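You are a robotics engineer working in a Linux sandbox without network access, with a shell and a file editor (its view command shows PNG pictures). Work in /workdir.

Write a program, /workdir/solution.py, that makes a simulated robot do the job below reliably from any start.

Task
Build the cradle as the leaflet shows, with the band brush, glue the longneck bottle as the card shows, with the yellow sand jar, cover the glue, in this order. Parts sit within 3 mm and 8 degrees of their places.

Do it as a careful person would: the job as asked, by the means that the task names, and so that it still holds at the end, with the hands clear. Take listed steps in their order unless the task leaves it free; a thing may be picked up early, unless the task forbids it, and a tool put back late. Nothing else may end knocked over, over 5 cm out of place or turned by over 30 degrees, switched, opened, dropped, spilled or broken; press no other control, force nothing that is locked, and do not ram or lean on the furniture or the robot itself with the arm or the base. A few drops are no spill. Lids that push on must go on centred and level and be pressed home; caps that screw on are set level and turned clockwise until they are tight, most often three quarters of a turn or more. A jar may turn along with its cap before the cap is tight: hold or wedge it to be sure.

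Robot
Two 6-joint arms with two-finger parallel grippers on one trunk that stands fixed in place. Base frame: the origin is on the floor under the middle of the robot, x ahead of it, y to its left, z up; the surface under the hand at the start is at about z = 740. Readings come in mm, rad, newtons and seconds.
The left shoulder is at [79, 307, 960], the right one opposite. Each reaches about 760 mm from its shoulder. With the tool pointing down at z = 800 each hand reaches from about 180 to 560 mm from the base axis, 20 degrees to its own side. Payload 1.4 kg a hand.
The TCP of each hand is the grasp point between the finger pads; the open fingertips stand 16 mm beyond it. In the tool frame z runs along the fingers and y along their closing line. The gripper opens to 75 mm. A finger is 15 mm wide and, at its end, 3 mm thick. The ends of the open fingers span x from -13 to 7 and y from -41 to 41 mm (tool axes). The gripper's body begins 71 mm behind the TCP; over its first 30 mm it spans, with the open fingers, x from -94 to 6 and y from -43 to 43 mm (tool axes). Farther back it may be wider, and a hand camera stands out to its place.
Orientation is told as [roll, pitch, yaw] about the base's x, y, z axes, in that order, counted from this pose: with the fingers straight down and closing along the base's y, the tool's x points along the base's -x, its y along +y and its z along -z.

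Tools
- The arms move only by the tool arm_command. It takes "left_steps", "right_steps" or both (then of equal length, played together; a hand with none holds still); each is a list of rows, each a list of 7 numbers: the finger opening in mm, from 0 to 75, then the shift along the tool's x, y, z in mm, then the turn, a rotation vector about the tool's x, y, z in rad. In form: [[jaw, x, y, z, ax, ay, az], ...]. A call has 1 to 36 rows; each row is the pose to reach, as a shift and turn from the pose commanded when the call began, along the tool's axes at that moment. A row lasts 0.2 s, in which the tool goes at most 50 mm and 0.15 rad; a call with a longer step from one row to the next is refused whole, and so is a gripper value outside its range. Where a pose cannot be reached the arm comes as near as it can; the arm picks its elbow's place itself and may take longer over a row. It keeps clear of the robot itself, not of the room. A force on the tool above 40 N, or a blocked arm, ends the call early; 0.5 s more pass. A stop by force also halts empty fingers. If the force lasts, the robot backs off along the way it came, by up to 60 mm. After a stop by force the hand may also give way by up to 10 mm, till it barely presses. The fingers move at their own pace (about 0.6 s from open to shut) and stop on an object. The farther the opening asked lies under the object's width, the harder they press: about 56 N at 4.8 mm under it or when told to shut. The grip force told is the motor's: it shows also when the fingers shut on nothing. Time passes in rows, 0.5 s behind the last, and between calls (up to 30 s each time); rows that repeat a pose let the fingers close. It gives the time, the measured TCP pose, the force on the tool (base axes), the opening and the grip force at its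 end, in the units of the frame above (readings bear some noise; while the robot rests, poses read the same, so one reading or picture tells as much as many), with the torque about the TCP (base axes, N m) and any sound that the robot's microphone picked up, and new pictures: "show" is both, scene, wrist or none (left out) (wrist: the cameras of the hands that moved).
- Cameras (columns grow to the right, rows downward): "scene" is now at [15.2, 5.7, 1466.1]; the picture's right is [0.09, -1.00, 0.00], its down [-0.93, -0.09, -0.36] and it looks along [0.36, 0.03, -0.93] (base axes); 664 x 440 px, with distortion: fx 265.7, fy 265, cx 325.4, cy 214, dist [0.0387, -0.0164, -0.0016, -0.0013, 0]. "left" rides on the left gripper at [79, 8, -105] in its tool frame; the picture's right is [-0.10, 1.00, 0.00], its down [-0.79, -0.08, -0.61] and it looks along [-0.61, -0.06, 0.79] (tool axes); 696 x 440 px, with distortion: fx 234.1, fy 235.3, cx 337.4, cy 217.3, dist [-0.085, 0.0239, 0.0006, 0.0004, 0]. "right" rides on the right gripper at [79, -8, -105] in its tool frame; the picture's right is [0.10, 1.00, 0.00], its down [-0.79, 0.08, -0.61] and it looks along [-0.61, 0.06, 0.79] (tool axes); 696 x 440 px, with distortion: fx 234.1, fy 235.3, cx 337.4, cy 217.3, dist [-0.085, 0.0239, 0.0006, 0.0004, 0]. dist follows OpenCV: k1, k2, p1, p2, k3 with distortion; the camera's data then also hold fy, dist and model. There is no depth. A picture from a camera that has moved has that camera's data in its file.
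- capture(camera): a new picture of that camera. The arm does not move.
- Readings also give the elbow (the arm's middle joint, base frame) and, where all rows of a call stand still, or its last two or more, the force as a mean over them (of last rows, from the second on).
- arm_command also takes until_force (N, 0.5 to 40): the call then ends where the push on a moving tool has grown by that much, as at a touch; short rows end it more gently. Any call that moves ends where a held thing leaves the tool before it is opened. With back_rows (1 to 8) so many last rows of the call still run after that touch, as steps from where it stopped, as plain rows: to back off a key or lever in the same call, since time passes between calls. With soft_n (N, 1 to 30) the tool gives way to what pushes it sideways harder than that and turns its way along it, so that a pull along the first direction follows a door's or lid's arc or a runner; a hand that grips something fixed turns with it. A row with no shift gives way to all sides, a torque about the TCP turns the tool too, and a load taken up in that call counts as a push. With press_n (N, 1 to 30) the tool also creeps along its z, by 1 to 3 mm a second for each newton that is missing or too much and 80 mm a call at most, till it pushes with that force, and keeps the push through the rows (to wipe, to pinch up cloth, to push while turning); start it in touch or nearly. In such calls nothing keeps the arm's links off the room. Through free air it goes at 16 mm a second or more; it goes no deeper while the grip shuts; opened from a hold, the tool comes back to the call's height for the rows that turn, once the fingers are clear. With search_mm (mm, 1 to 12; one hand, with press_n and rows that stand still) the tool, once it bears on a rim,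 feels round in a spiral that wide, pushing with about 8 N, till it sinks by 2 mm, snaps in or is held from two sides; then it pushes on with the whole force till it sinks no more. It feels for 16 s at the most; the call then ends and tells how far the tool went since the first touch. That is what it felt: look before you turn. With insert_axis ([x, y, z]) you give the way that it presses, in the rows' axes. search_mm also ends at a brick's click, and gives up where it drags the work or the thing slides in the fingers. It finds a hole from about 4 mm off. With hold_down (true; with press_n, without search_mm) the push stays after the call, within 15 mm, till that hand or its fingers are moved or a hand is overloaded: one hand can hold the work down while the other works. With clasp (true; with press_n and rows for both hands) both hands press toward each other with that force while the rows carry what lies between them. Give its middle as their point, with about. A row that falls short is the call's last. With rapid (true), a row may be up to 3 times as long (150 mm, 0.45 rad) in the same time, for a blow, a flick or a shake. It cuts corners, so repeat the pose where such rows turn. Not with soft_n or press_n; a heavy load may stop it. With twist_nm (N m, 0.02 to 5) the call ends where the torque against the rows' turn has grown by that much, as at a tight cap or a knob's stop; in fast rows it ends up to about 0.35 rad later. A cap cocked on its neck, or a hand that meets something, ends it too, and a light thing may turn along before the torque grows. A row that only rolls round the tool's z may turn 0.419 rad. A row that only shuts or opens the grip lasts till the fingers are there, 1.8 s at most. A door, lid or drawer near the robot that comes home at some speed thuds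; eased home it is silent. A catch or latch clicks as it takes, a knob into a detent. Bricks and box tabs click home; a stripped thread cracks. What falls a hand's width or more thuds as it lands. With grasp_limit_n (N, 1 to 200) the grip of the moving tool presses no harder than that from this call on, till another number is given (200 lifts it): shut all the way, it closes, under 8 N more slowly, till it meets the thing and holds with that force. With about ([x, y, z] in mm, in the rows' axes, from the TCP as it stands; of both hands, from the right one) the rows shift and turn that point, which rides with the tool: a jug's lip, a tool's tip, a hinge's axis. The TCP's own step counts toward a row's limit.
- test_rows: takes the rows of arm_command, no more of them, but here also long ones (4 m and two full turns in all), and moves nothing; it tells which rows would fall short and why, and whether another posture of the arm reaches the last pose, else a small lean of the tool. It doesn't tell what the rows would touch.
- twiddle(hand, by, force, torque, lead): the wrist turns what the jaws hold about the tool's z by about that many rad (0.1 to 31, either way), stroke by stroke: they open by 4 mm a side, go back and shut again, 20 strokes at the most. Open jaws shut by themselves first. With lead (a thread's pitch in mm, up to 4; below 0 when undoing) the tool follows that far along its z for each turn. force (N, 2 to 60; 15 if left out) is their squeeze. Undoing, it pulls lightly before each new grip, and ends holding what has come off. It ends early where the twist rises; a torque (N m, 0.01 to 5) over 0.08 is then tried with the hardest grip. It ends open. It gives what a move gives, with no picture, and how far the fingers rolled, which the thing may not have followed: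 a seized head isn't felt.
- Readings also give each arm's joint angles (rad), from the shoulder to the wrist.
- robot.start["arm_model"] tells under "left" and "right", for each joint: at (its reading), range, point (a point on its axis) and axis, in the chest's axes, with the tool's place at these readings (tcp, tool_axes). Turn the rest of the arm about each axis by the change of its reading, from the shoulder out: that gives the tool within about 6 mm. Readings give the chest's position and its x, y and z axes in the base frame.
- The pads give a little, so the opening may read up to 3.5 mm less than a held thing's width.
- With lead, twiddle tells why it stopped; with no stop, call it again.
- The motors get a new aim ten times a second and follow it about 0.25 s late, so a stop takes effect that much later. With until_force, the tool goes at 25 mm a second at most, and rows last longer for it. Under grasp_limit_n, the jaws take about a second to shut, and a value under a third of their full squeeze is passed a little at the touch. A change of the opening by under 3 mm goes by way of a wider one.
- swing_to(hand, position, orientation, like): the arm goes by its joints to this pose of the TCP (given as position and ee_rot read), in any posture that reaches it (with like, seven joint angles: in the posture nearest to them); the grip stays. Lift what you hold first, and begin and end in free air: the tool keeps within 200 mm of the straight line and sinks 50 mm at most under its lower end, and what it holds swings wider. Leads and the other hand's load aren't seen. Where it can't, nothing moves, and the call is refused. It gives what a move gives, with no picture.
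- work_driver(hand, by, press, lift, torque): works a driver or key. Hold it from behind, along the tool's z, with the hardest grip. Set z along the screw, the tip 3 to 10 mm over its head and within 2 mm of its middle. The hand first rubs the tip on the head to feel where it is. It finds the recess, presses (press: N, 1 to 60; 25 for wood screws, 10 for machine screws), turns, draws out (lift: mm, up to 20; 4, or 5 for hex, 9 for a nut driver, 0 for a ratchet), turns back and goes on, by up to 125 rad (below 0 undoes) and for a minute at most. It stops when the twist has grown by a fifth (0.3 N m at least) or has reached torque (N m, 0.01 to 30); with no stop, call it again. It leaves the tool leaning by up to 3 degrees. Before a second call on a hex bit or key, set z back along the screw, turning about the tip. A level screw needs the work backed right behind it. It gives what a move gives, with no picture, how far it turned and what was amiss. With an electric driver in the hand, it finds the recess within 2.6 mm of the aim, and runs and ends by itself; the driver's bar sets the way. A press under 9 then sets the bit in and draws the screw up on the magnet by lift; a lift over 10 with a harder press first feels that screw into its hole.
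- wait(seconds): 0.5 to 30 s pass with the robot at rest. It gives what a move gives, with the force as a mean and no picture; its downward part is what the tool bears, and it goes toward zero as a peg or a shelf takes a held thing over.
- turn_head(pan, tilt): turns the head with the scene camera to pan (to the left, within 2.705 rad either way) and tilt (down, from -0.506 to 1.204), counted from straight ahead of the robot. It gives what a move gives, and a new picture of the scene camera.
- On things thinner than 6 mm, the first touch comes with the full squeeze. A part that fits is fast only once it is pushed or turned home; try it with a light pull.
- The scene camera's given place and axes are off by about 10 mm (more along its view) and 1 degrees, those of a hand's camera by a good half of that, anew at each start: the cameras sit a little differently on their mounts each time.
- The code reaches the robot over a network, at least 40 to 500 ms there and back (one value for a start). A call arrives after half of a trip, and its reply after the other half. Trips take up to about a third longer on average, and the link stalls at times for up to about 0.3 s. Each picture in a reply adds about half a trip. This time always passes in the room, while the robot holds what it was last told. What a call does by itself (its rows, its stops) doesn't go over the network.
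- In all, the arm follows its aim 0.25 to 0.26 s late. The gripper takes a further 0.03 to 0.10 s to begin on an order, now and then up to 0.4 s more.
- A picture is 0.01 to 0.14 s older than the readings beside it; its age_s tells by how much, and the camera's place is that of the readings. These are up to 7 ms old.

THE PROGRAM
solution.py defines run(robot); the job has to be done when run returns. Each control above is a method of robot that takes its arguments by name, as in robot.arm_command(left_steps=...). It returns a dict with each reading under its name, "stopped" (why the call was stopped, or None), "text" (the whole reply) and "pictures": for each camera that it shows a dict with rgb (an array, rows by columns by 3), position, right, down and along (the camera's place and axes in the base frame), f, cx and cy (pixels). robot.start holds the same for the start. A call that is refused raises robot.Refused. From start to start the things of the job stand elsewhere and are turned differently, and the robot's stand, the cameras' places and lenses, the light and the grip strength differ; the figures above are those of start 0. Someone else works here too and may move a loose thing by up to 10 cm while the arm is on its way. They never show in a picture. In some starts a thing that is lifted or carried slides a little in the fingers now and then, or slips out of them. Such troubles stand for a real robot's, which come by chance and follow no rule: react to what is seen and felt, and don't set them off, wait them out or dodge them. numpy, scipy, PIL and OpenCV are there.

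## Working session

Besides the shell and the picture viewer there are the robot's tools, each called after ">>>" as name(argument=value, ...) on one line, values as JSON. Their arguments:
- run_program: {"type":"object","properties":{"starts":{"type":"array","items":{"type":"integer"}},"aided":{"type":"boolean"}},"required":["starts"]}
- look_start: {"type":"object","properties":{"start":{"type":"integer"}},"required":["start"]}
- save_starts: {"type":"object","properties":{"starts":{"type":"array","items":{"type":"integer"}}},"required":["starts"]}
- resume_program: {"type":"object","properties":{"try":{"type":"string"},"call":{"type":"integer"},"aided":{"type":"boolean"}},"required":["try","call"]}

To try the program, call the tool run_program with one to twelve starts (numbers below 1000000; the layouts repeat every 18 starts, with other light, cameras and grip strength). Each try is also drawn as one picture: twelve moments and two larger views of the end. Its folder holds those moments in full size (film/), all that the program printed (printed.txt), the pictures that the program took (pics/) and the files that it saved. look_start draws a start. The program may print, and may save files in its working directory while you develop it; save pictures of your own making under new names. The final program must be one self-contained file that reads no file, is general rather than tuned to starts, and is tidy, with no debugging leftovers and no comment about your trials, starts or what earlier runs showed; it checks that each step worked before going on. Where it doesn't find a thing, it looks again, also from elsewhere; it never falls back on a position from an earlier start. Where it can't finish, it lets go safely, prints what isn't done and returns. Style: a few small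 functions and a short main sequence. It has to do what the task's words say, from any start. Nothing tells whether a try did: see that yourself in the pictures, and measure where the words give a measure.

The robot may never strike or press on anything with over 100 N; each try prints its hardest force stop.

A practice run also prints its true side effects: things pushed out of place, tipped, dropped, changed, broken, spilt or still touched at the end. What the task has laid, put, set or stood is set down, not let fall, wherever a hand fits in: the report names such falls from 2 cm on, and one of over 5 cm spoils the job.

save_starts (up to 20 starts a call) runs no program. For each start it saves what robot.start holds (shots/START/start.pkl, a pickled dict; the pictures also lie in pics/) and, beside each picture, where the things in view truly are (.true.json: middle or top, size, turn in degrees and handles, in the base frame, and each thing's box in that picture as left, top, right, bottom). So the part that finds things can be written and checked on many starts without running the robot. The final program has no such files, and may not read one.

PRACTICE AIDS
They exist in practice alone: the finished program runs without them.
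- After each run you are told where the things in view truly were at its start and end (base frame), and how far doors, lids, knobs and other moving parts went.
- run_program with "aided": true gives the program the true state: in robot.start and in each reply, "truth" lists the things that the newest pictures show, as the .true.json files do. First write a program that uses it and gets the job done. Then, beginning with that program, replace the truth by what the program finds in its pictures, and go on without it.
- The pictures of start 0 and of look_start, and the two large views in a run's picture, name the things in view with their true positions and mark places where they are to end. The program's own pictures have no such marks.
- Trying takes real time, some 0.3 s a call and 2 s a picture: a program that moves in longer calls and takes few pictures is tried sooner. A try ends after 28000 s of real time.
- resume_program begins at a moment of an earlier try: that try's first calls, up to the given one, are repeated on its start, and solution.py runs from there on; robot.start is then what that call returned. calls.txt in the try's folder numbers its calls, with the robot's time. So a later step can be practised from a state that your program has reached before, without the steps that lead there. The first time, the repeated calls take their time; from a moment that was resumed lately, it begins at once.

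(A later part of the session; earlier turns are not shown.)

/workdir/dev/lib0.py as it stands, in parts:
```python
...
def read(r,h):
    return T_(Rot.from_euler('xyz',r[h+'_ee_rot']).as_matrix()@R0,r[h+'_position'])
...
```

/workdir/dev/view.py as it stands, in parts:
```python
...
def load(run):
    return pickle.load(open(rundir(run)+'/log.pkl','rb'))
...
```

```bash
cd /workdir && cat src/i_build.py src/j_glue.py
```

```text
# ---------------------------------------------------------------- building the cradle

ROLLER_WAY = [shift(z=27), shift(-4, 0, 27) @ ry(6), shift(-4, 0, 19) @ ry(6), shift(1, 0, 19) @ ry(6), shift(1, 0, 15), shift(z=15)]
BOTTLE_WAY = [shift(4, 0, 22), shift(4, 0, 8), shift(2, 0, 6)]
BOTTLE_SEAT = shift(-128.6, 0, 53)
CRANK_SEAT = shift(213.3)


def bed_way(arm, goal):
    """Poses of the held bed from where it is to the goal, as low over the table as the other things allow."""
    bed, space = arm.held, Space(arm)
    start, rim = np.r_[bed.place[:2], heading(bed.pose[:, 0])], BED.points[BED.points[:, 2] < -1]
    turns = wrapped(heading(goal[:, 0]) - start[2])
    for attempt in range(900):
        lift = (4, 20, 36)[attempt // 300]
        corners = np.linspace(start, np.r_[goal[:2, 3], start[2] + turns - attempt % 2 * np.copysign(360, turns)], 5)
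        corners[1:-1] += (RANDOM.normal(size=3) + 0.5 * RANDOM.normal(size=(3, 3))) * (40, 20, 15) * min(1, attempt % 300 / 40)
        poses = [shift(x, y, TABLE + 16 + lift) @ rz(yaw) for x, y, yaw in resample(corners, range(5), np.linspace(0, 4, 41))]
        if all(arm.solve(pose @ inv(bed.local)) is not None and space.distances(apply(pose, rim)).min() > min(lift - 1, 8)
               for pose in poses[2:]):
            print('   bed way', attempt)  # DEBUG
            return poses
    raise Trouble("no room to turn the bed")


def set_bed(bench, goal):
    bed = bench.bed
    arm = fetch(bed, [goal], *bench.arms, lift=4)
    arm.slide(*[pose @ inv(bed.local) for pose in bed_way(arm, goal)], pace=0.5)
    arm.press(goal @ inv(bed.local), (0, 0, 0), -4 * UP)
    release(arm, None)
    bed.assume(None, shift(*bed.place[:2], TABLE + 16) @ rz(heading(bed.pose[:, 0])), spread(4, 0.05, 0.02, 2))
    if not arm.look().fit(bed):
        raise Trouble("the bed is not where it was set down")


def sink(arm, bed, seat, half):
    """Sets the held part's foot, of this half size, into its slot: one corner first, then along to the slot's end, then down."""
    thing = arm.held
    camera, grip = apply(inv(thing.pose), [arm.camera.place, arm.tool.place])
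    way = np.sign(np.where(abs(grip) > 25, -grip, camera) * half)
    corner, axes = way * half, (bed.pose @ seat)[:3, :3]
    slopes = way * 5 / (2 * np.array(half) - 5) / DEG
    tilt = shift(*corner) @ rx(-slopes[1]) @ ry(slopes[0]) @ shift(*-corner)

    def goal(height, inset=0, tilt=tilt):
        return bed.pose @ seat @ shift(*(height * UP - inset * way)) @ tilt @ inv(thing.local)

    def press(pose, force, point, height):
        for shake in (None, 4 * axes[:, 0]):
            arm.press(pose, apply(thing.local, (0, 0, 0)), axes @ force, shake)
            print('   press', height, apply(inv(bed.pose @ seat) @ thing.pose, point) - point, rel(bed.pose @ seat, thing.pose))  # DEBUG
            if apply(inv(bed.pose @ seat) @ thing.pose, point)[2] < height:
                break

    arm.slide(goal(17, 5))
    measure(arm, bed)
    arm.trim(goal(14, 5), apply(thing.local, corner))
    print('   trim', rel(goal(14, 5) @ thing.local, thing.pose))  # DEBUG
    press(goal(4, 5), -1.5 * UP, corner, 7)
    press(goal(3, -1), 1.5 * (way - UP), -corner, 8.5)
    press(goal(0, 0, np.eye(4)), 0.5 * way - 2.5 * UP, np.zeros(3), 2)


def lay(arm, bed, seat, way):
    """Lays the held round thing into its bearings, by way of these offsets along the bed's axes."""
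    thing, middle = arm.held, seat[:3, 3]

    def goal(offset=np.eye(4)):
        return bed.pose @ shift(*middle) @ offset @ shift(*-middle) @ seat @ inv(thing.local)

    arm.slide(goal(way[0]))
    measure(arm, bed)
    arm.trim(goal(way[0]))
    arm.slide(*map(goal, way[1:]), pace=0.06)
    arm.trim(goal(way[-1]))
    print('   trim', rel(goal(way[-1]) @ thing.local, thing.pose))  # DEBUG
    arm.slide(goal(), pace=0.06)
    if (inv(bed.pose) @ thing.pose)[2, 3] > middle[2] + 3:
        arm.press(goal(), (0, 0, 0), -1.5 * UP)
    print('   down', rel(goal() @ thing.local, thing.pose))  # DEBUG


def sits(thing, seat, within):
    """Whether the thing is this close to its seat, in any of its twin poses."""
    ends = thing.solid.points * ((1, 0, 0) if len(thing.twins) > 2 else 1)
    return norm(apply(thing.pose, ends) - apply(seat, ends), axis=1).mean() < within


def set_part(bench, thing, seat, put, how):
    """Puts a part into its seat in the bed and checks that it sits."""
    bed, lift = bench.bed, 55 if thing is bench.bottle else 38
    seats = seat @ thing.twins
    arm = fetch(thing, bed.pose @ seats, *bench.arms, lift=lift)
    seat = bring(arm, bed, seats, shift(4, 0, lift))
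    measure(arm, bed)
    put(arm, bed, seat, how)
    if not sits(thing, bed.pose @ seat, 6):
        raise Trouble(f"the {thing.name} did not go home")
    release(arm, bed)
    pictures = [arm.other.look(), arm.look()]
    refit(bed, pictures, spread(3, 0.1, 0.1, 1))
    thing.assume(bed, seat, spread(0.5, 0.3, 1, 0.5))
    if not (refit(thing, pictures, spread(3, 5, 4, 3), bed) and sits(thing, bed.pose @ seat, 3)):
        raise Trouble(f"the {thing.name} does not sit in its place")
    print('   sits', rel(bed.pose @ seat, thing.pose))  # DEBUG


def press_crank(arm, bottle, seat):
    """Pushes the held crank into the bottle, which the other hand holds against it; tells if it clicked."""
    crank, holder, axis = arm.held, arm.other, bottle.pose[:3, 0]
    tip = crank.local[:3, 3]

    def goal(out):
        return bottle.pose @ shift(out) @ seat @ inv(crank.local)

    arm.slide(goal(17), pace=0.06)
    arm.trim(goal(17), tip, axis, 0.5)
    print('   trim', rel(bottle.pose @ seat, crank.pose))  # DEBUG
    arm.slide(goal(4), pace=0.05)
    print('   in', rel(bottle.pose @ seat, crank.pose), tr('crank', 'longn'))  # DEBUG
    if (inv(bottle.pose @ seat) @ crank.pose)[0, 3] > 10:
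        return False
    home, hold = arm.straight(goal(0), goal(0))[-1:] * 3, [holder.angles] * 3
    for force in np.arange(2, 15, 1.5):
        reply = arm.send(arm.steps(home, (tip, -force * axis)), holder.steps(hold, ((0, 0, 0), (force + 1) * axis - 3 * UP)))
        print('   push', force, rel(bottle.pose @ seat, crank.pose), tr('crank', 'longn', 'stop'))  # DEBUG
        if reply.get("heard") in ("snap", "click"):
            break
    arm.send(arm.steps(home), holder.steps(hold))
    return reply.get("heard") in ("snap", "click")


def set_crank(bench):
    bed, bottle, crank = bench.bed, bench.bottle, bench.crank
    seats = CRANK_SEAT @ crank.twins
    arm = fetch(crank, bottle.pose @ seats, bench.left)
    seat = bring(arm, bottle, seats, shift(35))
    measure(arm, bed)
    arm.slide(bottle.pose @ shift(24) @ seat @ inv(crank.local))
    measure(arm, bed)
    grasp(arm.other, bottle, grips(shift(95), 60, [0], (-15, -25), ALL_ROUND))
    checkpoint(bench, 'crank')  # DEBUG
    for _ in range(3):
        measure(arm, bottle)
        if press_crank(arm, bottle, seat):
            break
        arm.slide(bottle.pose @ shift(24) @ seat @ inv(crank.local))
    else:
        raise Trouble("the crank did not click")
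    release(arm, bottle)
    let_go(arm.other)

# ---------------------------------------------------------------- turning the bottle

CRANK_PLACE = BOTTLE_SEAT @ CRANK_SEAT
STROKE = 52


def roll_of(pose):
    return heading(pose[1:3, 1])


def at_knob(bed, crank_place, lean=8):
    return bed.pose @ shift(*apply(crank_place, (65, 27.2, 0))) @ rx(-lean) @ ry(25) @ DOWN


def crank_sweep(arm, bed):
    """Joint angles that span what the arm goes through as it turns the crank."""
    return [arm.solve(at_knob(bed, CRANK_PLACE @ rx(roll), lean)) for roll, lean in ((90, 8), (180, 8), (270, 8), (0, 60), (90, 60))]


def see_crank(bench):
    picture = bench.left.look()
    picture.fit(bench.bed, bench.fork, bench.pan)
    if not refit(bench.crank, [picture], np.array([3, 1, 1, 0.4, 0.01, 0.01])):
        raise Trouble("the crank is not where it was")
    print('   crank', rel(CRANK_PLACE, bench.crank.local), truth_in_bed(bench))  # DEBUG


def follow_knob(bench):
    """Places the crank by the hand that holds its knob."""
    place = inv(bench.bed.pose) @ bench.left.tool.pose @ inv(bench.knob_grip)
    bench.crank.assume(bench.bed, shift(place[0, 3], 0, CRANK_PLACE[2, 3]) @ rx(roll_of(place)), (1, 0.4, 0.4, 0.08, 0.005, 0.005))
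    print('   follow', rel(CRANK_PLACE, place))  # DEBUG
    return place[0, 3] - CRANK_PLACE[0, 3]


def hold_knob(bench):
    """Pinches the crank's knob with the hand rolled back for a stroke, and pushes back a bottle that has crept."""
    arm, bed, crank = bench.left, bench.bed, bench.crank
    if arm.jaw > 0:
        arm.jaw = 32
        travel(arm, at_knob(bed, crank.local) @ shift(z=-35))
        see_crank(bench)
    arm.grip(26)
    arm.slide(at_knob(bed, crank.local), pace=0.6)
    see_crank(bench)
    arm.trim(at_knob(bed, crank.local), loose=arm.tool.pose[:3, 2], within=0.9)
    arm.grip(0, grasp_limit_n=15)
    if abs(arm.opening - 13) > 3:
        raise Trouble("missed the crank's knob")
    bench.knob_grip = inv(crank.pose) @ arm.tool.pose
    if follow_knob(bench) > 1.5:
        home = bed.pose @ CRANK_PLACE @ rx(roll_of(crank.local)) @ bench.knob_grip
        for force in (1, 2, 3, 4):
            arm.press(home, (0, 0, 0), -force * bed.pose[:3, 0])
            if follow_knob(bench) < 0.3:
                break
        arm.follow([arm.angles])


def turn_bottle(bench, angle):
    """Rolls the hand that holds the knob about the bottle's axis."""
    rolls = roll_of(bench.crank.local) - np.linspace(0, angle, 7)[1:]
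    bench.left.slide(*[bench.bed.pose @ CRANK_PLACE @ rx(roll) @ bench.knob_grip for roll in rolls], pace=0.5)
    follow_knob(bench)


def widest_gap(rolls):
    rolls = np.sort(np.mod(rolls, 360))
    return np.diff(rolls, append=rolls[0] + 360).max() if len(rolls) else 360


# ---------------------------------------------------------------- glue and sand

TIP = np.array([-91.5, 0, 0])
WHITE_LINE, BLUE_BAND = 153, 184.7
BAND_MIDDLE = (WHITE_LINE + BLUE_BAND) / 2
LINE = WHITE_LINE + 4, BLUE_BAND - 4
TILTS = np.arange(108, 128, 1.4)


def neck_top(bench, along):
    """The top of the bottle's neck at this length, in the bed's axes."""
    radius = np.interp(along, (152, 162, 184.7), (18, 17, 15.2))
    return apply(inv(bench.bed.pose) @ bench.bottle.pose, (along, 0, 0)) + radius * UP


def standing(yaw, lean):
    """The pose of the brush with its tip on the origin."""
    return rz(yaw) @ ry(lean - 90) @ shift(*-TIP)


def dip(arm, jar):
    brush, space = arm.held, Space(arm, [jar])

    def at(yaw, back, height, lean):
        return shift(*jar.place) @ rz(yaw) @ shift(-back, 0, height) @ standing(0, lean) @ inv(brush.local)

    yaw = easiest([(0, yaw) for yaw in ALL_ROUND], lambda yaw: space.strain(at(yaw, 25, 120, 30), at(yaw, 5, 52, 15)), "dip the brush")
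    travel(arm, at(yaw, 25, 120, 30))
    picture = arm.look()
    if not (refit(jar, [picture], spread(5, 0.1, 0.1, 0)) and refit(brush, [picture], SLIDE, arm.tool)):
        raise Trouble("the brush is not over the glue jar")
    arm.slide(at(yaw, 0, 110, 15), at(yaw, 5, 52, 15))
    arm.slide(at(yaw, 0, 110, 15), at(yaw, 25, 120, 30))
    print('   bristles', bristles(picture, brush), bristles(snap(arm, f'dip{SPY.n}'), brush))  # DEBUG


def bristles(picture, brush):
    return sample(picture.rgb, picture.pixels(apply(brush.pose, np.linspace((-87, 0, 0), (-77, 0, 0), 12)))[None])[0].mean(0)


def has_slid(arm, picture):
    thing, known = arm.held, arm.tool.room.state()
    before = picture.pixels(apply(thing.pose, thing.solid.points))
    seen = refit(thing, [picture], SLIDE, arm.tool)
    moved = norm(picture.pixels(apply(thing.pose, thing.solid.points)) - before, axis=1)
    print('   slid', moved[:8].mean())  # DEBUG
    thing.room.restore(known)
    return not seen or moved[:8].mean() > 4


def glue_line(bench, stance):
    """Draws the brush along the top of the band, and learns by how much its tip misses both ends."""
    arm, bed, brush = bench.right, bench.bed, bench.brush
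    ends = [neck_top(bench, along) for along in LINE]

    def at(end, height):
        return bed.pose @ shift(*ends[end] + bench.leads[end] + height * UP) @ stance @ inv(brush.local)

    def learn(end):
        miss = ends[end] - apply(inv(bed.pose) @ brush.pose, TIP)
        bench.leads[end] += np.clip(0.6 * miss, -3, 3) * (1, 1, 0)
        print('   stroke', end, -miss.round(1), bench.leads[end].round(1))  # DEBUG
        HOOK(end)  # DEBUG

    arm.slide(at(0, 7), at(0, -0.5), pace=0.15)
    learn(0)
    arm.press(at(1, -0.5), apply(brush.local, TIP), -1.5 * UP, pace=0.08)
    learn(1)
    arm.slide(up(9, arm.tool.pose))
    bench.glued.append(roll_of(bench.crank.local))


def glue_part(bench):
    """Dips the brush and glues as much of the band as one dip is good for."""
    bed, brush, top = bench.bed, bench.brush, shift(*neck_top(bench, BAND_MIDDLE))
    seats = [top @ standing(yaw, lean) for yaw in range(-50, -19, 10) for lean in (15, 22)]
    arm = fetch(brush, bed.pose @ seats, bench.right)
    dip(arm, bench.glue_jar)
    stance = inv(top) @ bring(arm, bed, seats, shift(z=22))
    print('   stance', rel(np.eye(4), stance @ ry(90)), apply(brush.local, TIP))  # DEBUG
    measure(arm, bed)
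    print('   tip', apply(brush.local, TIP))  # DEBUG
    for line in range(6):
        if line % 3 == 0:
            hold_knob(bench)
        glue_line(bench, stance)
        if widest_gap(bench.glued) < 21:
            break
        turn_bottle(bench, STROKE / 3)
    let_go(bench.left, 35)


def put_back(arm, support, home):
    """Sets the held tool down where it was."""
    thing = arm.held

    def at(seat, height):
        return up(height, support.pose @ seat @ inv(thing.local))

    space = Space(arm, [thing], arm.opening + 10)
    seat = easiest([(slant(at(seat, 0)), seat) for seat in home @ thing.twins],
                   lambda seat: space.strain(at(seat, 3), at(seat, 40)), f"put the {thing.name} back")
    travel(arm, at(seat, 40), allowed=unspilt(thing))
    picture = arm.look()
    picture.fit(support)
    refit(thing, [picture], SLIDE, arm.tool)
    arm.slide(at(seat, 10))
    arm.trim(at(seat, 10))
    arm.slide(at(seat, -1), pace=0.06)
    release(arm, support)


def unspilt(thing):
    return lambda pose: thing.solid is not SAND_JAR or (pose @ thing.local)[2, 2] > 0.5


def pouring(bench, way, tilt, along=BAND_MIDDLE):
    """The pose of the sand jar that is tipped over the neck; `way` is the direction of the stream and the side of the lip."""
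    lip = neck_top(bench, along) + (22 + 85 * max(0, np.cos((tilt - 10) * DEG))) * UP
    return bench.bed.pose @ shift(*lip) @ rz(way[0]) @ shift(-7) @ ry(tilt) @ shift(-21.5, 0, -77.3) @ rz(way[1])


def pour_ways(bench, grip):
    """The options of pouring with the jar in this grip, and their strain."""
    space, ways = Space(bench.right, [bench.sand_jar], 46), itertools.product((-120, -105, -90, 90, 105, 120), ALL_ROUND)
    options = [(cost + abs(way[0] - 90) / 40, way) for way in ways if (cost := slant(pouring(bench, way, 90) @ grip)) < 3]
    return options, lambda way: space.strain(*[pouring(bench, way, tilt) @ grip for tilt in (126, 100, 60, 25)])


def pour_sand(bench):
    """Tips the jar over the band again and again, a little further each time, and turns the bottle on in between."""
    arm, jar = bench.right, bench.sand_jar
    if arm.held is not jar:
        costs = {round(grip.pose[2, 2], 2): cheapest(*pour_ways(bench, grip.pose))[0] for grip in jar.grips[:3]}
        print('   costs', costs)  # DEBUG
        pick(arm, jar, jar.grips, lambda grip: costs[round(grip.pose[2, 2], 2)] - grip.cost, 60)
    way = easiest(*pour_ways(bench, inv(jar.local)), "pour the sand")
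    print('   way', way)  # DEBUG

    def at(tilt):
        return pouring(bench, way, tilt) @ inv(jar.local)

    travel(arm, at(25), 0.5, unspilt(jar))
    for tilt in TILTS[len(bench.sanded):]:
        hold_knob(bench)
        picture = arm.look()
        cv2.imwrite(f'B{len(bench.sanded)}.png', picture.rgb[::-1, ::-1, ::-1])  # DEBUG
        picture.fit(*bench.bed.with_load())
        if not refit(jar, [picture], SLIDE, arm.tool):
            raise Trouble("the sand jar is not seen in the hand")
        print('   jar', rel(np.eye(4), jar.local))  # DEBUG
        arm.slide(*map(at, np.linspace(25, tilt, 10)), pace=0.4)
        arm.rest(5)
        snap(arm, f'P{len(bench.sanded)}')  # DEBUG
        arm.slide(*map(at, np.linspace(tilt, 25, 10)), pace=0.6)
        snap(arm, f'A{len(bench.sanded)}')  # DEBUG
        bench.sanded.append(roll_of(bench.crank.local))
        turn_bottle(bench, STROKE)
```

```bash
cd /workdir && cat dev/debug.py dev/e5.py dev/e9.py dev/e10.py dev/fake.py dev/fake_more.py dev/lib.py dev/tail.sh dev/sub.py
```

```text
# ======================================================= DEBUG
import pickle, os, time, sys, traceback
np.set_printoptions(suppress=True, linewidth=200, precision=2)
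FITS={}; LOG=[]; NFIT=[0]; TRUTH={}
NAMES={'bed':'cradle bed','cheek':'roller cheek','roller':'rubber roller','end stop':'end stop','fork':'neck fork','pan':'catch pan','guard':'sand guard','bottle':'longneck bottle','crank':'crank cork','brush':'band brush','sand jar':'yellow sand jar','glue jar':'glue jar','parts tray':'cradle parts tray','bottle tray':'bottle and brush tray'}
CENTRE={'bed':(0,0,-8),'cheek':(0,0,21),'roller':(0,0,0),'end stop':(0,0,43),'fork':(0,0,34.5),'pan':(0,0,11),'guard':(0,0,48),'bottle':(114,0,0),'crank':(37,12,0),'brush':(0,0,0),'sand jar':(0,0,39),'glue jar':(0,0,47),'parts tray':(0,0,21),'bottle tray':(0,0,21)}
class Spy:
    def __init__(s,robot): s._r=robot; s.start=robot.start; s.Refused=robot.Refused; s.n=0; s.t=robot.start.get('time_s',0); s.keep(robot.start,'start',{}); globals()['SPY']=s
    def keep(s,r,name,k):
        s.t=r.get('time_s',s.t)
        if r.get('truth'): TRUTH['now']=r['truth']
        LOG.append(dict({a:b for a,b in r.items() if a!='pictures'},call=name,args=k,n=s.n))
        extra={a:b for a,b in r.items() if not a.startswith(('left_','right_','chest','head','left joints','right joints')) and a not in('time_s','text','pictures','truth') and b}
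        if extra and name!='start': print(f'   [{s.n} t={s.t:.0f}]',name,extra)
    def __getattr__(s,name):
        f=getattr(s._r,name)
        def g(**k):
            s.n+=1; r=f(**k); s.keep(r,name,k); return r
        return g
def truth_error(thing):
    if thing.name not in NAMES: return ''
    c=apply(thing.pose,CENTRE[thing.name]); T=[np.array(t['centre'])-c for t in TRUTH.get('now',[]) if t['name']==NAMES[thing.name]]
    return min(T,key=norm).round(1) if T else ''
def draw(pic,name,label=''):
    s=2; im=cv2.resize(np.ascontiguousarray(pic.rgb[:,:,::-1]),None,fx=s,fy=s,interpolation=cv2.INTER_CUBIC)
    if getattr(pic,'last',None):
        for p,g,c in zip(*pic.last[:3]): cv2.circle(im,tuple(np.int32(((p+.5)*s-.5)*8)),7,(0,255,0) if c>.3 and abs(g)<1 else (255,0,255),-1,cv2.LINE_AA,3)
    if pic.camera.name=='camera': im=np.ascontiguousarray(im[::-1,::-1])
    cv2.imwrite(name,im,[cv2.IMWRITE_JPEG_QUALITY,88])
_fit=Picture.fit
def fit(self,*things,**k):
    t=time.process_time(); self.last=None; rel=inv(self.camera.pose)@things[0].pose
    r=_fit(self,*things,**k); NFIT[0]+=1
    d=to_step(inv(rel)@inv(self.camera.pose)@things[0].pose); d[3:]/=DEG
    print(f'  fit{NFIT[0]} [{SPY.n} t={SPY.t:.0f}]','+'.join(t.name for t in things[:2]),len(things),f'{self.last[3]:.2f}' if self.last else None,'' if r else 'FAIL','moved',d.round(1),'truth',truth_error(things[0]))
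    FITS[NFIT[0]]=dict(call=SPY.n,cam=getattr(self,'who',None),camera=self.camera.pose,poses=[(f.name,f.pose) for f in self.room.frames if isinstance(f,Thing) and f.local is not None])
    draw(self,f'fit{NFIT[0]:03d}.jpg'); return r
Picture.fit=fit
_send=Arm.send
def send(self,aims,beside=None,**k):
    m0=self.motors.copy(); r=_send(self,aims,beside,**k)
    LOG[-1].update(hand=self.name,aims=np.array(aims),before=m0,motors=self.motors.copy(),wanted=getattr(self,'wanted',None),sense=getattr(self,'sense',None),held=self.held and self.held.name,tool=self.tool.pose,caller=[f.name for f in traceback.extract_stack()[-6:-1]])
    return r
Arm.send=send
def rel(a,b):
    d=to_step(inv(a)@b); d[3:]/=DEG; return d.round(2)
def from_truth(b):
    T={t['name']:t for t in TRUTH['now']}
    def P(n,z): t=T[NAMES[n]]; return shift(t['centre'][0]+2,t['centre'][1]-2,z)@rz(t['yaw'])
    sp=spread(4,.05,.02,1.5)
    b.bed.assume(None,P('bed',756),sp); b.parts_tray.assume(None,P('parts tray',740),sp); b.bottle_tray.assume(None,P('bottle tray',740),sp)
    b.glue_jar.assume(None,P('glue jar',740),sp); b.sand_jar.assume(None,P('sand jar',740),sp); b.pan.assume(None,P('pan',T['catch pan']['centre'][2]-11),sp)
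    b.crank.assume(None,P('crank',T['crank cork']['centre'][2])@rz(-90)@shift(-37,-12,0),spread(4,2,5,5))
    for th,L in zip([*b.cheeks,b.stop,b.fork,b.guard,*b.rollers],[shift(-95,75,6),shift(-40,75,6),shift(15,75,6),shift(75,75,6),shift(-62,-2,6)@rz(90),shift(-62,-105,22),shift(-62,-50,22)]): th.assume(b.parts_tray,L,spread(.5,.2,.5,.5))
    b.bottle.assume(b.bottle_tray,shift(-116,28,39),spread(.7,.3,.3,.3)); b.brush.assume(b.bottle_tray,shift(-42.4,-45,25.3),spread(.7,.3,.7,.3))
def checkpoint(b,name):
    F=b.room.frames
    st=dict(cov=b.room.covariance,frames=[(f.name,f.local,F.index(f.parent) if f.parent else None) for f in F],arms=[dict(aim=a.aim,jaw=a.jaw,friction=a.friction,readings=a.joints.readings,held=F.index(a.held) if a.held else None) for a in (b.left,b.right)],extra={k:v for k,v in b.__dict__.items() if isinstance(v,(np.ndarray,float,int)) or k in("glued","sanded")})
    pickle.dump(st,open(f'ck_{name}.pkl','wb')); print('CHECKPOINT',name,'call',SPY.n,'t',SPY.t)
def restore(b,path):
    st=pickle.load(open(path,'rb')); F=b.room.frames; n=len(st['cov']); b.room.covariance[:n,:n]=st['cov']; b.__dict__.update(st['extra'])
    for f,(n,l,p) in zip(F,st['frames']): assert f.name==n; f.local=l; f.parent=None if p is None else F[p]
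    for a,s in zip((b.left,b.right),st['arms']): a.aim,a.jaw,a.friction,a.joints.readings=s['aim'],s['jaw'],s['friction'],s['readings']; a.held=None if s['held'] is None else F[s['held']]
_run=globals().get('run')
def run(robot):
    so=sys.stdout
    if not globals().get('FAKE'): sys.stdout=open('out.txt','w',buffering=1)
    try: (globals().get('experiment') or _run)(Spy(robot))
    except Exception: traceback.print_exc(file=sys.stdout)
    finally: pickle.dump(FITS,open('fits.pkl','wb')); pickle.dump(LOG,open('log.pkl','wb')); print('END calls',SPY.n,'t',SPY.t,'cpu',round(time.process_time())); sys.stdout=so
def tr(*names): return [(t['name'][:9],t['centre'],t.get('yaw')) for t in TRUTH['now'] if any(n in t['name'] for n in names)]
def snap(arm,name):
    p=arm.look(); cv2.imwrite(name+'.png',p.rgb[::-1,::-1,::-1]); return p
_look=Arm.look
def look(self): p=_look(self); p.who=(self.name,SPY.n); return p
Arm.look=look
def experiment(robot):
    b=Bench(robot); L=b.left; R=b.right; bed=b.bed
    def parks():
        for a in b.arms: a.jaw=75; park(a)
    parks()
    for a in b.arms: a.look().fit(a.tool)
    robot.turn_head(pan=0,tilt=1.1); from_truth(b)
    set_bed(b,shift(395,15,756)@rz(57))
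    for th,loc,half in [(b.cheeks[0],shift(-117.6,0,-10),(0,34.5,0)),(b.cheeks[1],shift(-24.6,0,-10),(0,34.5,0)),(b.rollers[1],shift(-71.1,-24,19.7),None),(b.rollers[0],shift(-71.1,24,19.7),None),(b.pan,shift(42.1,0,-10),(31,52,0)),(b.stop,shift(-136.6,0,-10),(0,15.5,0)),(b.fork,shift(89.1,0,-10),(0,23.7,0)),(b.guard,shift(42.1,62.1,-10)@rz(90),(0,37,0)),(b.bottle,BOTTLE_SEAT,None)]:
        parks(); print('=====',th.name,round(time.process_time())); checkpoint(b,th.name); set_part(b,th,loc,half)
    parks(); checkpoint(b,'laid'); set_crank(b); parks(); checkpoint(b,'built')
def truth_in_bed(b):
    T={t['name']:t for t in TRUTH['now']}; o=[]
    for n in ('longneck bottle','crank cork'):
        if n in T: o.append(((np.array(T[n]['centre'])-(383,24,809))@rz(56)[:3,:3]).round(1))
    return o
def view(b,y,r,d):
    R=b.right; bed=b.bed; R.jaw=20; sp=Space(R,opening=20)
    views=[(abs(dd-d)/20+abs(rr-r)/15+abs(wrapped(yy-y))/30,bed.pose@shift(44,0,53)@rz(yy)@ry(rr-90)@shift(z=dd)@ry(a)@DOWN@shift(*-EYE)) for yy in range(0,360,15) for rr in (30,40,50,60,70,80) for dd in (120,140,160,180,210) for a in (10,22)]
    travel(R,easiest(views,sp.strain,'see')); print('eye',apply(inv(bed.pose),R.camera.place))
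def experiment(robot):
    b=Bench(robot); L=b.left; R=b.right; bed=b.bed
    restore(b,'/workdir/runs/013_start23/ck_built.pkl')
    b.brush_home=b.brush.local
    b.crank.attach(bed); b.bottle.assume(b.crank,inv(CRANK_SEAT),spread(.5,.3,.2,.2))
    L.sweep=crank_sweep(L,bed)
    while widest_gap(b.glued)>21: glue_part(b); print('glued',np.round(b.glued))
    put_back(R,b.bottle_tray,b.brush_home); checkpoint(b,'glued')
    view(b,-60,60,130)
    for i in range(7): hold_knob(b); snap(R,f'V{i}').fit(b.bottle,bed,b.fork,b.pan); checkpoint(b,f'V{i}'); turn_bottle(b,52)
def truth_in_bed(b):
    T={t['name']:t for t in TRUTH['now']}; o=[]
    for n in ('longneck bottle','crank cork'):
        if n in T: o.append(((np.array(T[n]['centre'])-(383,24,809))@rz(56)[:3,:3]).round(1))
    return o
def view(b,y,r,d):
    R=b.right; bed=b.bed; R.jaw=20; sp=Space(R,opening=20)
    views=[(abs(dd-d)/20+abs(rr-r)/15+abs(wrapped(yy-y))/30,bed.pose@shift(44,0,53)@rz(yy)@ry(rr-90)@shift(z=dd)@ry(a)@DOWN@shift(*-EYE)) for yy in range(0,360,15) for rr in (30,40,50,60,70,80) for dd in (120,140,160,180,210) for a in (10,22)]
    travel(R,easiest(views,sp.strain,'see')); print('eye',apply(inv(bed.pose),R.camera.place))
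def experiment(robot):
    b=Bench(robot); L=b.left; R=b.right; bed=b.bed
    restore(b,'/workdir/runs/025_start23/ck_glued.pkl')
    L.sweep=crank_sweep(L,bed); b.jar_home=b.sand_jar.pose
    pour_sand(b); checkpoint(b,'poured')
    put_back(R,b.fixtures,b.jar_home)
    view(b,-60,60,130)
    for i in range(7): hold_knob(b); snap(R,f'V{i}').fit(b.bottle,bed,b.fork,b.pan); turn_bottle(b,52)
    hold_knob(b); let_go(L,35); park(L); park(R)
"""kinematic stand-in: python3 dev/fake.py layouts..."""
import sys,json,pickle,os
src=open('/workdir/solution.py').read(); os.makedirs('/workdir/tmp/fake',exist_ok=True); os.chdir('/workdir/tmp/fake')
exec(src)
class Fake:
    Refused=RuntimeError
    def __init__(s,n):
        s.start=pickle.load(open(f'/workdir/shots/{n}/start.pkl','rb')); s.pics=s.start['pictures']; s.t=0
        T=json.load(open(f'/workdir/tmp/true{n}.json'))
        if n==15: T.append(dict(name='bottle and brush tray',centre=[569,-419,761],yaw=-91))
        s.truth=s.start['truth']=T; s.cmd={}; s.m={}; s.w={}
        for h,side in(('left',1),('right',-1)):
            q=s.start[h+'_joint angles']; s.cmd[h]=np.array([-side*q[0],q[1],q[3]-np.pi/2,q[4]-np.pi/2,side*(q[5]-np.pi/2),side*q[6]]); s.m[h]=s.cmd[h].copy(); s.w[h]=75
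    def reply(s):
        r=dict(stopped=None,text='',pictures=s.pics,time_s=s.t,truth=s.truth)
        for h,side in(('left',1),('right',-1)):
            a=s.m[h]; r[h+'_joint angles']=[-side*a[0],a[1],0,a[2]+np.pi/2,a[3]+np.pi/2,side*a[4]+np.pi/2,side*a[5]]; r[h+'_gripper_width']=s.w[h]; r[h+'_wrist_force']=[0,0,0]
        return r
    def arm_command(s,**k):
        for h in('left','right'):
            rows=k.get(h+'_steps')
            if not rows: continue
            arm=getattr(BENCH,h); assert len(rows)<=36; O=P=chain(s.cmd[h])[-1]
            for row in rows:
                Q=O@from_step(row[1:]); d=to_step(inv(P)@Q); assert norm(d[:3])<=50 and norm(d[3:])<=.15,d; P=Q
                s.cmd[h]=unchain(Q); c=s.cmd[h]-arm.give(s.cmd[h],None); s.m[h]=np.clip(s.m[h],c-FRICTION[0],c+FRICTION[1])
            assert 0<=row[0]<=75
            if row[0]>0: s.w[h]=row[0]
            elif 'grasp_limit_n' in k:
                near=sorted((norm(inv(t.pose)[:3]@arm.tool.pose[:,3]-g.pose[:3,3]),g.width) for t in BENCH.room.frames if getattr(t,'grips',None) and t.local is not None and norm(t.place-arm.tool.place)<150 for g in [*t.grips,*t.spare])
                s.w[h]=near[0][1] if near and near[0][0]<6 else 0
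            n=len(rows)
        s.t+=.2*n+.75
        return s.reply()
    def swing_to(s,hand,position,orientation):
        P=shift(*position); P[:3,:3]=Rotation.from_euler('xyz',orientation).as_matrix(); s.cmd[hand]=unchain(shift(-60,-300 if hand=='left' else 300,-900)@P@DOWN); s.t+=1; return s.reply()
    def turn_head(s,**k): return s.reply()
    capture=wait=turn_head
_bi=Bench.__init__
def bi(self,robot): globals()['BENCH']=self; _bi(self,robot)
Bench.__init__=bi
def pinit(self,camera,data):
    self.camera,self.room,self.rgb=camera,camera.room,data['rgb']; self.focus=np.array([data['f']]*2); self.centre=np.array([data['cx'],data['cy']]); self.lens=np.array(data['dist']); self.size=np.array(self.rgb.shape[1::-1])
Picture.__init__=pinit; Picture.fit=lambda *a,**k:1.0
FAKE=True
if os.path.exists('/workdir/dev/fake_more.py'): exec(open('/workdir/dev/fake_more.py').read())
for n in sys.argv[1:]:
    print('######## layout',n); LOG.clear(); run(Fake(int(n)))
_restore=restore
def restore(b,path):
    _restore(b,path); F=SPY._r
    for a in (b.left,b.right): F.cmd[a.name]=a.aim.copy(); F.m[a.name]=a.joints.readings.copy()
_give=Arm.give
Arm.give=lambda self,angles,push:_give(self,angles,None)
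_ac=Fake.arm_command
def ac(s,**k):
    r=_ac(s,**k)
    if k.get('left_steps') and k.get('right_steps') and BENCH.left.held is BENCH.crank: r['heard']='snap'
    return r
Fake.arm_command=ac
import sys; sys.path.insert(0,'/workdir/dev')
from view import *
import json
exec(''.join(open(f).read()+'\n' for f in sorted(glob.glob('/workdir/src/*.py'))))
np.set_printoptions(suppress=True,precision=1,linewidth=200)
def fitpic(r,i,s=1,crop=None): return prep(cv2.imread(f'{rundir(r)}/fit{i:03d}.jpg')[:,:,::-1],s/2,False,crop and [2*c for c in crop],i)
def snappic(r,n,s=1,crop=None): return prep(cv2.imread(f'{rundir(r)}/{n}.png')[:,:,::-1],s,False,crop,n)
def rawpic(r,n,cam):
    calls=[x['n'] for x in load(r) if x['args'].get('show') or x['call'] in('turn_head','capture')]
    nums=sorted({int(os.path.basename(f).split('_')[0]) for f in glob.glob(rundir(r)+'/pics/*.png')})
    n=nums[len(nums)-len(calls)+calls.index(n)]
    d=json.load(open(f'{rundir(r)}/pics/{n:03d}_{cam}.json')); d['rgb']=cv2.imread(f'{rundir(r)}/pics/{n:03d}_{cam}.png')[:,:,::-1]; return d

def fitdata(r,i):
    F=pickle.load(open(rundir(r)+'/fits.pkl','rb'))[i]; d=rawpic(r,F['cam'][1],F['cam'][0]); return F,d,dict(F['poses'])
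def unwrap(r,i,s=3):
    "rows: crank roll at which this line is on top (0..360), columns: length 140..195"
    F,d,P=fitdata(r,i); xs=np.arange(140,195,1/s); th=np.arange(0,360,1.)*DEG; X,T=np.meshgrid(xs,th); R=np.interp(X,(142,152,162,184.7,208),(20.7,18,17,15.2,13.2))
    N=np.stack([0*T,np.sin(T),np.cos(T)],-1); V=inv(F['camera'])@P['bottle']; Q=apply(V,N*R[...,None]+X[...,None]*[1,0,0]); c=-(unit(Q)*(N@V[:3,:3].T)).sum(2)
    uv=proj(d,Q).astype(np.float32); return cv2.remap(np.ascontiguousarray(d['rgb'][:,:,::-1]),uv[...,0],uv[...,1],cv2.INTER_CUBIC),c
def coat(r,L):
    U=[unwrap(r,i) for i in L]; k=np.argmax([c.mean(1) for _,c in U],0); im=np.array([U[j][0][n]*(U[j][1][n].mean()>.3) for n,j in enumerate(k)],np.uint8)
    for t in range(0,360,30): cv2.putText(im,str(t),(0,t+8),0,.3,(0,255,255))
    return im
#!/bin/bash
# tail.sh run start pattern|N : compact log
f=$(ls -d /workdir/runs/$(printf %03d $1)_start$2)/out.txt
if [[ $3 =~ ^[0-9]+$ ]]; then grep -v '^ *[~^]\|^  File\|^Traceback\|^    [a-z]\|easiest' $f | tail -n $3; else sed -n "/$3/,${4:-\$}p" $f | grep -v '^ *[~^]\|^  File\|^Traceback\|^    [a-z]\|easiest'; fi | sed 's/  */ /g; s/\[ /[/g; s/\.0\b//g; s/\. / /g; s/-0\b\([^.]\)/0\1/g; s/ t=[0-9]*//; s/ moved//; s/truth/T/; s/np.float64//g' | cut -c1-230
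def sub(f,a,b):
    f='/workdir/'+f; s=open(f).read(); assert s.count(a)==1,(f,a,s.count(a)); open(f,'w').write(s.replace(a,b))
def between(f,a,b,new):
    f='/workdir/'+f; s=open(f).read(); i=s.index(a); j=s.index(b,i) if b else len(s); open(f,'w').write(s[:i]+new+s[j:])
```

```bash
cd /workdir && cat dev/view.py | head -70; python3 - <<'E'
exec(open('/workdir/dev/lib.py').read())
L=load('26:23')
for x in L:
    if 226<=x['n']<=235:
        print(x['n'],x['call'],x.get('caller'),x.get('hand'),np.array(x['right_position']),np.array(x['right_wrist_force']),x['right_gripper_width'],x.get('held'))
        if 'aims' in x: print('   aim-motors',(1000*(x['aims'][-1]-x['motors'])),'motors',1000*x['motors'],'sense',x['sense'],'wanted',1000*x['wanted'],len(x['aims']))
        T=[t for t in x.get('truth') or [] if 'sand jar' in t['name']]
        if T: print('    ',T[0]['centre'])
E
```

```text
import pickle, numpy as np, cv2, sys, glob
import os
if os.path.exists("/workdir/tmp/v.png"): os.remove("/workdir/tmp/v.png")
def rundir(run):
    a=str(run).split(":"); return sorted(glob.glob(f"/workdir/runs/{int(a[0]):03d}_*"+("t"+a[1] if len(a)>1 else "")))[0]
def load(run):
    return pickle.load(open(rundir(run)+'/log.pkl','rb'))
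def pics(run):
    return [(c,p,r) for r in load(run) for c,p in r.get('pictures',{}).items()]
def sheet(ims,cols,path='/workdir/tmp/v.png'):
    h=max(i.shape[0] for i in ims); w=max(i.shape[1] for i in ims)
    rows=-(-len(ims)//cols); out=np.zeros((rows*h,cols*w,3),np.uint8)
    for k,i in enumerate(ims): out[k//cols*h:k//cols*h+i.shape[0],k%cols*w:k%cols*w+i.shape[1]]=i
    cv2.imwrite(path,out)
def prep(rgb,s=1,flip=True,crop=None,label=None):
    im=rgb[:,:,::-1]
    if flip: im=im[::-1,::-1]
    if crop: im=im[crop[1]:crop[3],crop[0]:crop[2]]
    im=cv2.resize(np.ascontiguousarray(im),None,fx=s,fy=s,interpolation=cv2.INTER_CUBIC if s>1 else cv2.INTER_AREA)
    if label is not None: cv2.putText(im,str(label),(5,20),0,.7,(0,255,255),2)
    return im
if __name__=='__main__':
    P=pics(sys.argv[1]); idx=eval(sys.argv[2]); s=float(sys.argv[3]); cols=int(sys.argv[4]); crop=eval(sys.argv[5]) if len(sys.argv)>5 else None
    print(len(P))
    sheet([prep(P[i][1]['rgb'],s,P[i][0]!='scene',crop,i) for i in idx],cols)
COL=[(255,0,0),(0,150,0),(0,0,255),(0,160,200),(200,0,200),(160,160,0),(0,0,0)]
def plot(series,title='',w=420,h=280,line=True):
    im=np.full((h,w,3),255,np.uint8)
    X=np.concatenate([np.asarray(s[0],float) for s in series]); Y=np.concatenate([np.asarray(s[1],float) for s in series])
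    x0,x1,y0,y1=np.nanmin(X),np.nanmax(X)+1e-9,np.nanmin(Y),np.nanmax(Y)+1e-9
    f=lambda x,y:(int(45+(x-x0)/(x1-x0)*(w-55)),int(h-20-(y-y0)/(y1-y0)*(h-40)))
    for t in np.linspace(0,1,5):
        x=x0+t*(x1-x0); y=y0+t*(y1-y0)
        cv2.line(im,f(x,y0),f(x,y1),(225,)*3); cv2.line(im,f(x0,y),f(x1,y),(225,)*3)
        cv2.putText(im,f'{x:.4g}',(f(x,y0)[0]-20,h-5),0,.35,(0,0,0)); cv2.putText(im,f'{y:.4g}',(0,f(x0,y)[1]+3),0,.35,(0,0,0))
    for k,(xs,ys) in enumerate(series):
        P=[f(x,y) for x,y in zip(xs,ys) if np.isfinite(y)]
        for p in P: cv2.circle(im,p,2,COL[k%7],-1)
        if line: cv2.polylines(im,[np.array(P)],False,COL[k%7],1,cv2.LINE_AA)
    cv2.putText(im,title,(50,14),0,.45,(0,0,0))
    return im
def Kof(p): return np.array([[p['f'],0,p['cx']],[0,p['fy'],p['cy']],[0,0,1]])
def camT(p):
    T=np.eye(4); u,_,v=np.linalg.svd(np.c_[p['right'],p['down'],p['along']]); T[:3,:3]=u@v; T[:3,3]=p['position']; return T
def proj(p,X):
    x,y=X[...,0]/X[...,2],X[...,1]/X[...,2]; k1,k2,p1,p2,_=p['dist']; r=x*x+y*y; g=1+k1*r+k2*r*r
    return np.stack([p['f']*(x*g+2*p1*x*y+p2*(r+2*x*x))+p['cx'],p['fy']*(y*g+p1*(r+2*y*y)+2*p2*x*y)+p['cy']],-1)
def rect(p,T,xr,yr,s=6,grid=10,gamma=1):
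    "T: plane frame in camera; returns ortho picture"
    xs=np.arange(xr[0],xr[1],1/s); ys=np.arange(yr[1],yr[0],-1/s); X,Y=np.meshgrid(xs,ys)
    uv=proj(p,X[...,None]*T[:3,0]+Y[...,None]*T[:3,1]+T[:3,3]).astype(np.float32)
    im=cv2.remap(np.ascontiguousarray(p['rgb'][:,:,::-1]),uv[...,0],uv[...,1],cv2.INTER_CUBIC)
    im=((im/255.)**gamma*255).astype(np.uint8)
    if not grid: return im
    ov=im.copy()
    for x in range(int(np.ceil(xr[0]/grid))*grid,int(xr[1]),grid):
        u=int(round((x-xr[0])*s)); cv2.line(ov,(u,0),(u,len(ys)),(255,255,0)); cv2.putText(ov,str(x),(u+1,10),0,.35,(0,255,255)); cv2.putText(im,str(x),(u+1,10),0,.35,(0,255,255))
    for y in range(int(np.ceil(yr[0]/grid))*grid,int(yr[1]),grid):
        v=int(round((yr[1]-y)*s)); cv2.line(ov,(0,v),(len(xs),v),(255,255,0)); cv2.putText(ov,str(y),(0,v-2),0,.35,(0,255,255)); cv2.putText(im,str(y),(0,v-2),0,.35,(0,255,255))
    return cv2.addWeighted(im,.7,ov,.3,0)
226 arm_command ['experiment', 'put_back', 'look', 'look', 'rest'] right [ 391.1 -175.6  843.6] [ 2.8 -0.6 -1.5] 42.4 sand jar
   aim-motors [ -8.  -33.1   9.   -4.6  18.6  17.1] motors [  -49.    702.    211.2  -631.8   718.8 -1204. ] sense [-1. -1.  1. -1.  1.  1.] wanted [  -51.    706.5   204.6  -627.7   706.3 -1205.6] 1
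     [386.0, -172.0, 821.0]
227 arm_command ['run', 'experiment', 'put_back', 'slide', 'follow'] right [ 391.1 -176.1  811.6] [0.9 0.8 1.4] 42.4 sand jar
   aim-motors [-5.7 21.6  6.8 -2.3 -6.9  0.7] motors [  -51.    782.    223.2  -720.8   717.8 -1206. ] sense [-1.  1.  1. -1. -1.  0.] wanted [  -50.6   785.4   215.2  -714.6   704.6 -1205.3] 5
     [387.0, -173.0, 790.0]
228 arm_command ['run', 'experiment', 'put_back', 'trim', 'follow'] right [ 391.5 -174.9  811.8] [-0.8 -0.8 -1.2] 42.4 sand jar
   aim-motors [  0.7  -6.3  -3.3  -9.8 -10.  -10.8] motors [  -47.    782.    223.2  -722.8   718.8 -1211. ] sense [ 0.  0.  0. -1. -1. -1.] wanted [  -46.3   780.7   221.9  -725.    703.5 -1208.8] 1
     [387.0, -173.0, 790.0]
229 arm_command ['run', 'experiment', 'put_back', 'trim', 'follow'] right [ 391.5 -174.7  811.8] [ 0.3  0.3 -1.4] 42.4 sand jar
   aim-motors [ -1.3  -6.3  -3.3  -8.3 -10.   23.3] motors [  -45.    782.    223.2  -724.8   717.8 -1210. ] sense [ 0.  0.  0. -1. -1.  1.] wanted [  -46.3   780.7   221.9  -725.    703.5 -1206.2] 1
     [388.0, -173.0, 790.0]
230 arm_command ['run', 'experiment', 'put_back', 'trim', 'follow'] right [ 391.4 -174.7  811.8] [-0.9 -0.8 -0.6] 42.4 sand jar
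   aim-motors [ -1.3  -6.3  -3.3   9.  -11.   21.3] motors [  -45.    782.    223.2  -724.8   717.8 -1208. ] sense [ 0.  0.  0.  0. -1.  1.] wanted [  -46.3   780.7   221.9  -723.5   703.5 -1206.2] 1
     [388.0, -173.0, 790.0]
231 arm_command ['run', 'experiment', 'put_back', 'slide', 'follow'] right [ 393.3 -174.7  801.9] [-2.2  0.9  0.7] 42.4 sand jar
   aim-motors [ -1.3  18.4  -9.5 -10.9 -11.   14.7] motors [  -45.    815.    209.2  -741.8   717.8 -1201. ] sense [ 0.  1. -1. -1. -1.  1.] wanted [  -46.3   814.5   216.4  -744.8   704.5 -1205.8] 7
     [389.0, -173.0, 780.0]
232 arm_command ['experiment', 'put_back', 'release', 'let_go', 'follow'] right [ 392.4 -167.6  814.4] [-0.5 -0.3  0. ] 42.4 sand jar
   aim-motors [ -1.5   0.2   5.9  31.4  32.3 -11.9] motors [  -45.    815.    209.2  -711.8   792.8 -1206. ] sense [0. 0. 0. 0. 0. 0.] wanted [  -46.3   813.7   210.5  -740.5   717.5 -1202.3] 2
     [388.0, -164.0, 792.0]
233 arm_command ['run', 'experiment', 'put_back', 'release', 'let_go'] right [ 392.8 -167.1  816.1] [ 0.3 -0.4  0.3] 55.4 None
   aim-motors [  0.7  -1.3   1.3  -4.3 -13.3   3.3] motors [  -47.    815.    209.2  -708.8   804.8 -1208. ] sense [0. 0. 0. 0. 0. 0.] wanted [  -46.3   813.7   210.5  -713.1   791.5 -1204.7] 4
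     [390.0, -163.0, 779.0]
234 arm_command ['put_back', 'release', 'let_go', 'slide', 'follow'] right [ 401.2 -199.1  847.1] [-0.9 -0.2 -1.7] 55.4 None
   aim-motors [ -9.3 -33.7 -14.2  22.6 -15.7  20.4] motors [ -131.    785.    113.2  -509.8   774.8 -1098. ] sense [-1. -1. -1.  1. -1.  1.] wanted [ -134.4   783.7   112.9  -508.2   775.  -1096.1] 6
     [389.0, -164.0, 779.0]
235 arm_command ['run', 'experiment', 'view', 'travel', 'follow'] right [447.1  30.8 835.1] [-3.  -4.4 -0.6] 20.4 None
   aim-motors [  7.3  21.  -15.3 -17.9 -20.  -16.7] motors [  723.   1101.   -865.8  -285.8  -297.2 -1318. ] sense [ 1.  1. -1. -1. -1. -1.] wanted [  723.8  1088.8  -867.2  -287.4  -301.3 -1322.2] 15
     [389.0, -164.0, 779.0]
```

```bash
cd /workdir && grep -h bristles runs/02[3-7]*/out.txt; dev/tail.sh 25 23 'stance' 'glued' | head -60; cat dev/e11.py
```

```text
   bristles [92.33 56.58 30.42] [203.17 173.83 144.25]
   bristles [84.58 54.33 31.25] [196.58 176.42 157.33]
   bristles [168.58 148.08 128.17] [195.08 176.25 157.08]
   bristles [83.92 53.5  31.08] [196.83 176.   157.  ]
   bristles [156.83 135.42 117.92] [191.5  171.42 153.42]
   bristles [153.   134.33 116.58] [180.33 162.33 144.75]
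   bristles [155.75 136.   118.75] [177.67 160.5  142.42]
   bristles [76.08 47.5  27.58] [191.25 170.92 152.17]
def truth_in_bed(b):
    T={t['name']:t for t in TRUTH['now']}; o=[]
    for n in ('longneck bottle','crank cork'):
        if n in T: o.append(((np.array(T[n]['centre'])-(383,24,809))@rz(56)[:3,:3]).round(1))
    return o
def view(b,y,r,d):
    R=b.right; bed=b.bed; R.jaw=20; sp=Space(R,opening=20)
    views=[(abs(dd-d)/20+abs(rr-r)/15+abs(wrapped(yy-y))/30,bed.pose@shift(44,0,53)@rz(yy)@ry(rr-90)@shift(z=dd)@ry(a)@DOWN@shift(*-EYE)) for yy in range(0,360,15) for rr in (30,40,50,60,70,80) for dd in (120,140,160,180,210) for a in (10,22)]
    travel(R,easiest(views,sp.strain,'see')); print('eye',apply(inv(bed.pose),R.camera.place))
def experiment(robot):
    global LINE,HOOK
    b=Bench(robot); L=b.left; R=b.right; bed=b.bed; brush=b.brush
    restore(b,'/workdir/runs/013_start23/ck_built.pkl')
    b.crank.attach(bed); b.bottle.assume(b.crank,inv(CRANK_SEAT),spread(.5,.3,.2,.2))
    L.sweep=crank_sweep(L,bed); top=shift(*neck_top(b,BAND_MIDDLE))
    seats=[top@standing(-40,15)]; fetch(brush,bed.pose@seats,R); dip(R,b.glue_jar)
    stance=inv(top)@bring(R,bed,seats,shift(z=22)); measure(R,bed)
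    def look(n): print('LOOK',n); R.look().fit(b.bottle,b.crank,b.fork,b.guard,bed)
    def HOOK(e):
        look('contact')
        if L.jaw>0: st=b.room.state(); p=L.look(); print('LOOK left'); p.fit(b.bottle,b.crank,b.fork,b.guard,bed); b.room.restore(st)
    LINE=(162,174); look('before'); glue_line(b,stance)
    for LINE in ((168,168),(162,174)):
        hold_knob(b); turn_bottle(b,30); look('after'); turn_bottle(b,22); look('after'); glue_line(b,stance)
    hold_knob(b); turn_bottle(b,30); look('after')sed: -e expression #1, char 10: unexpected ','
```

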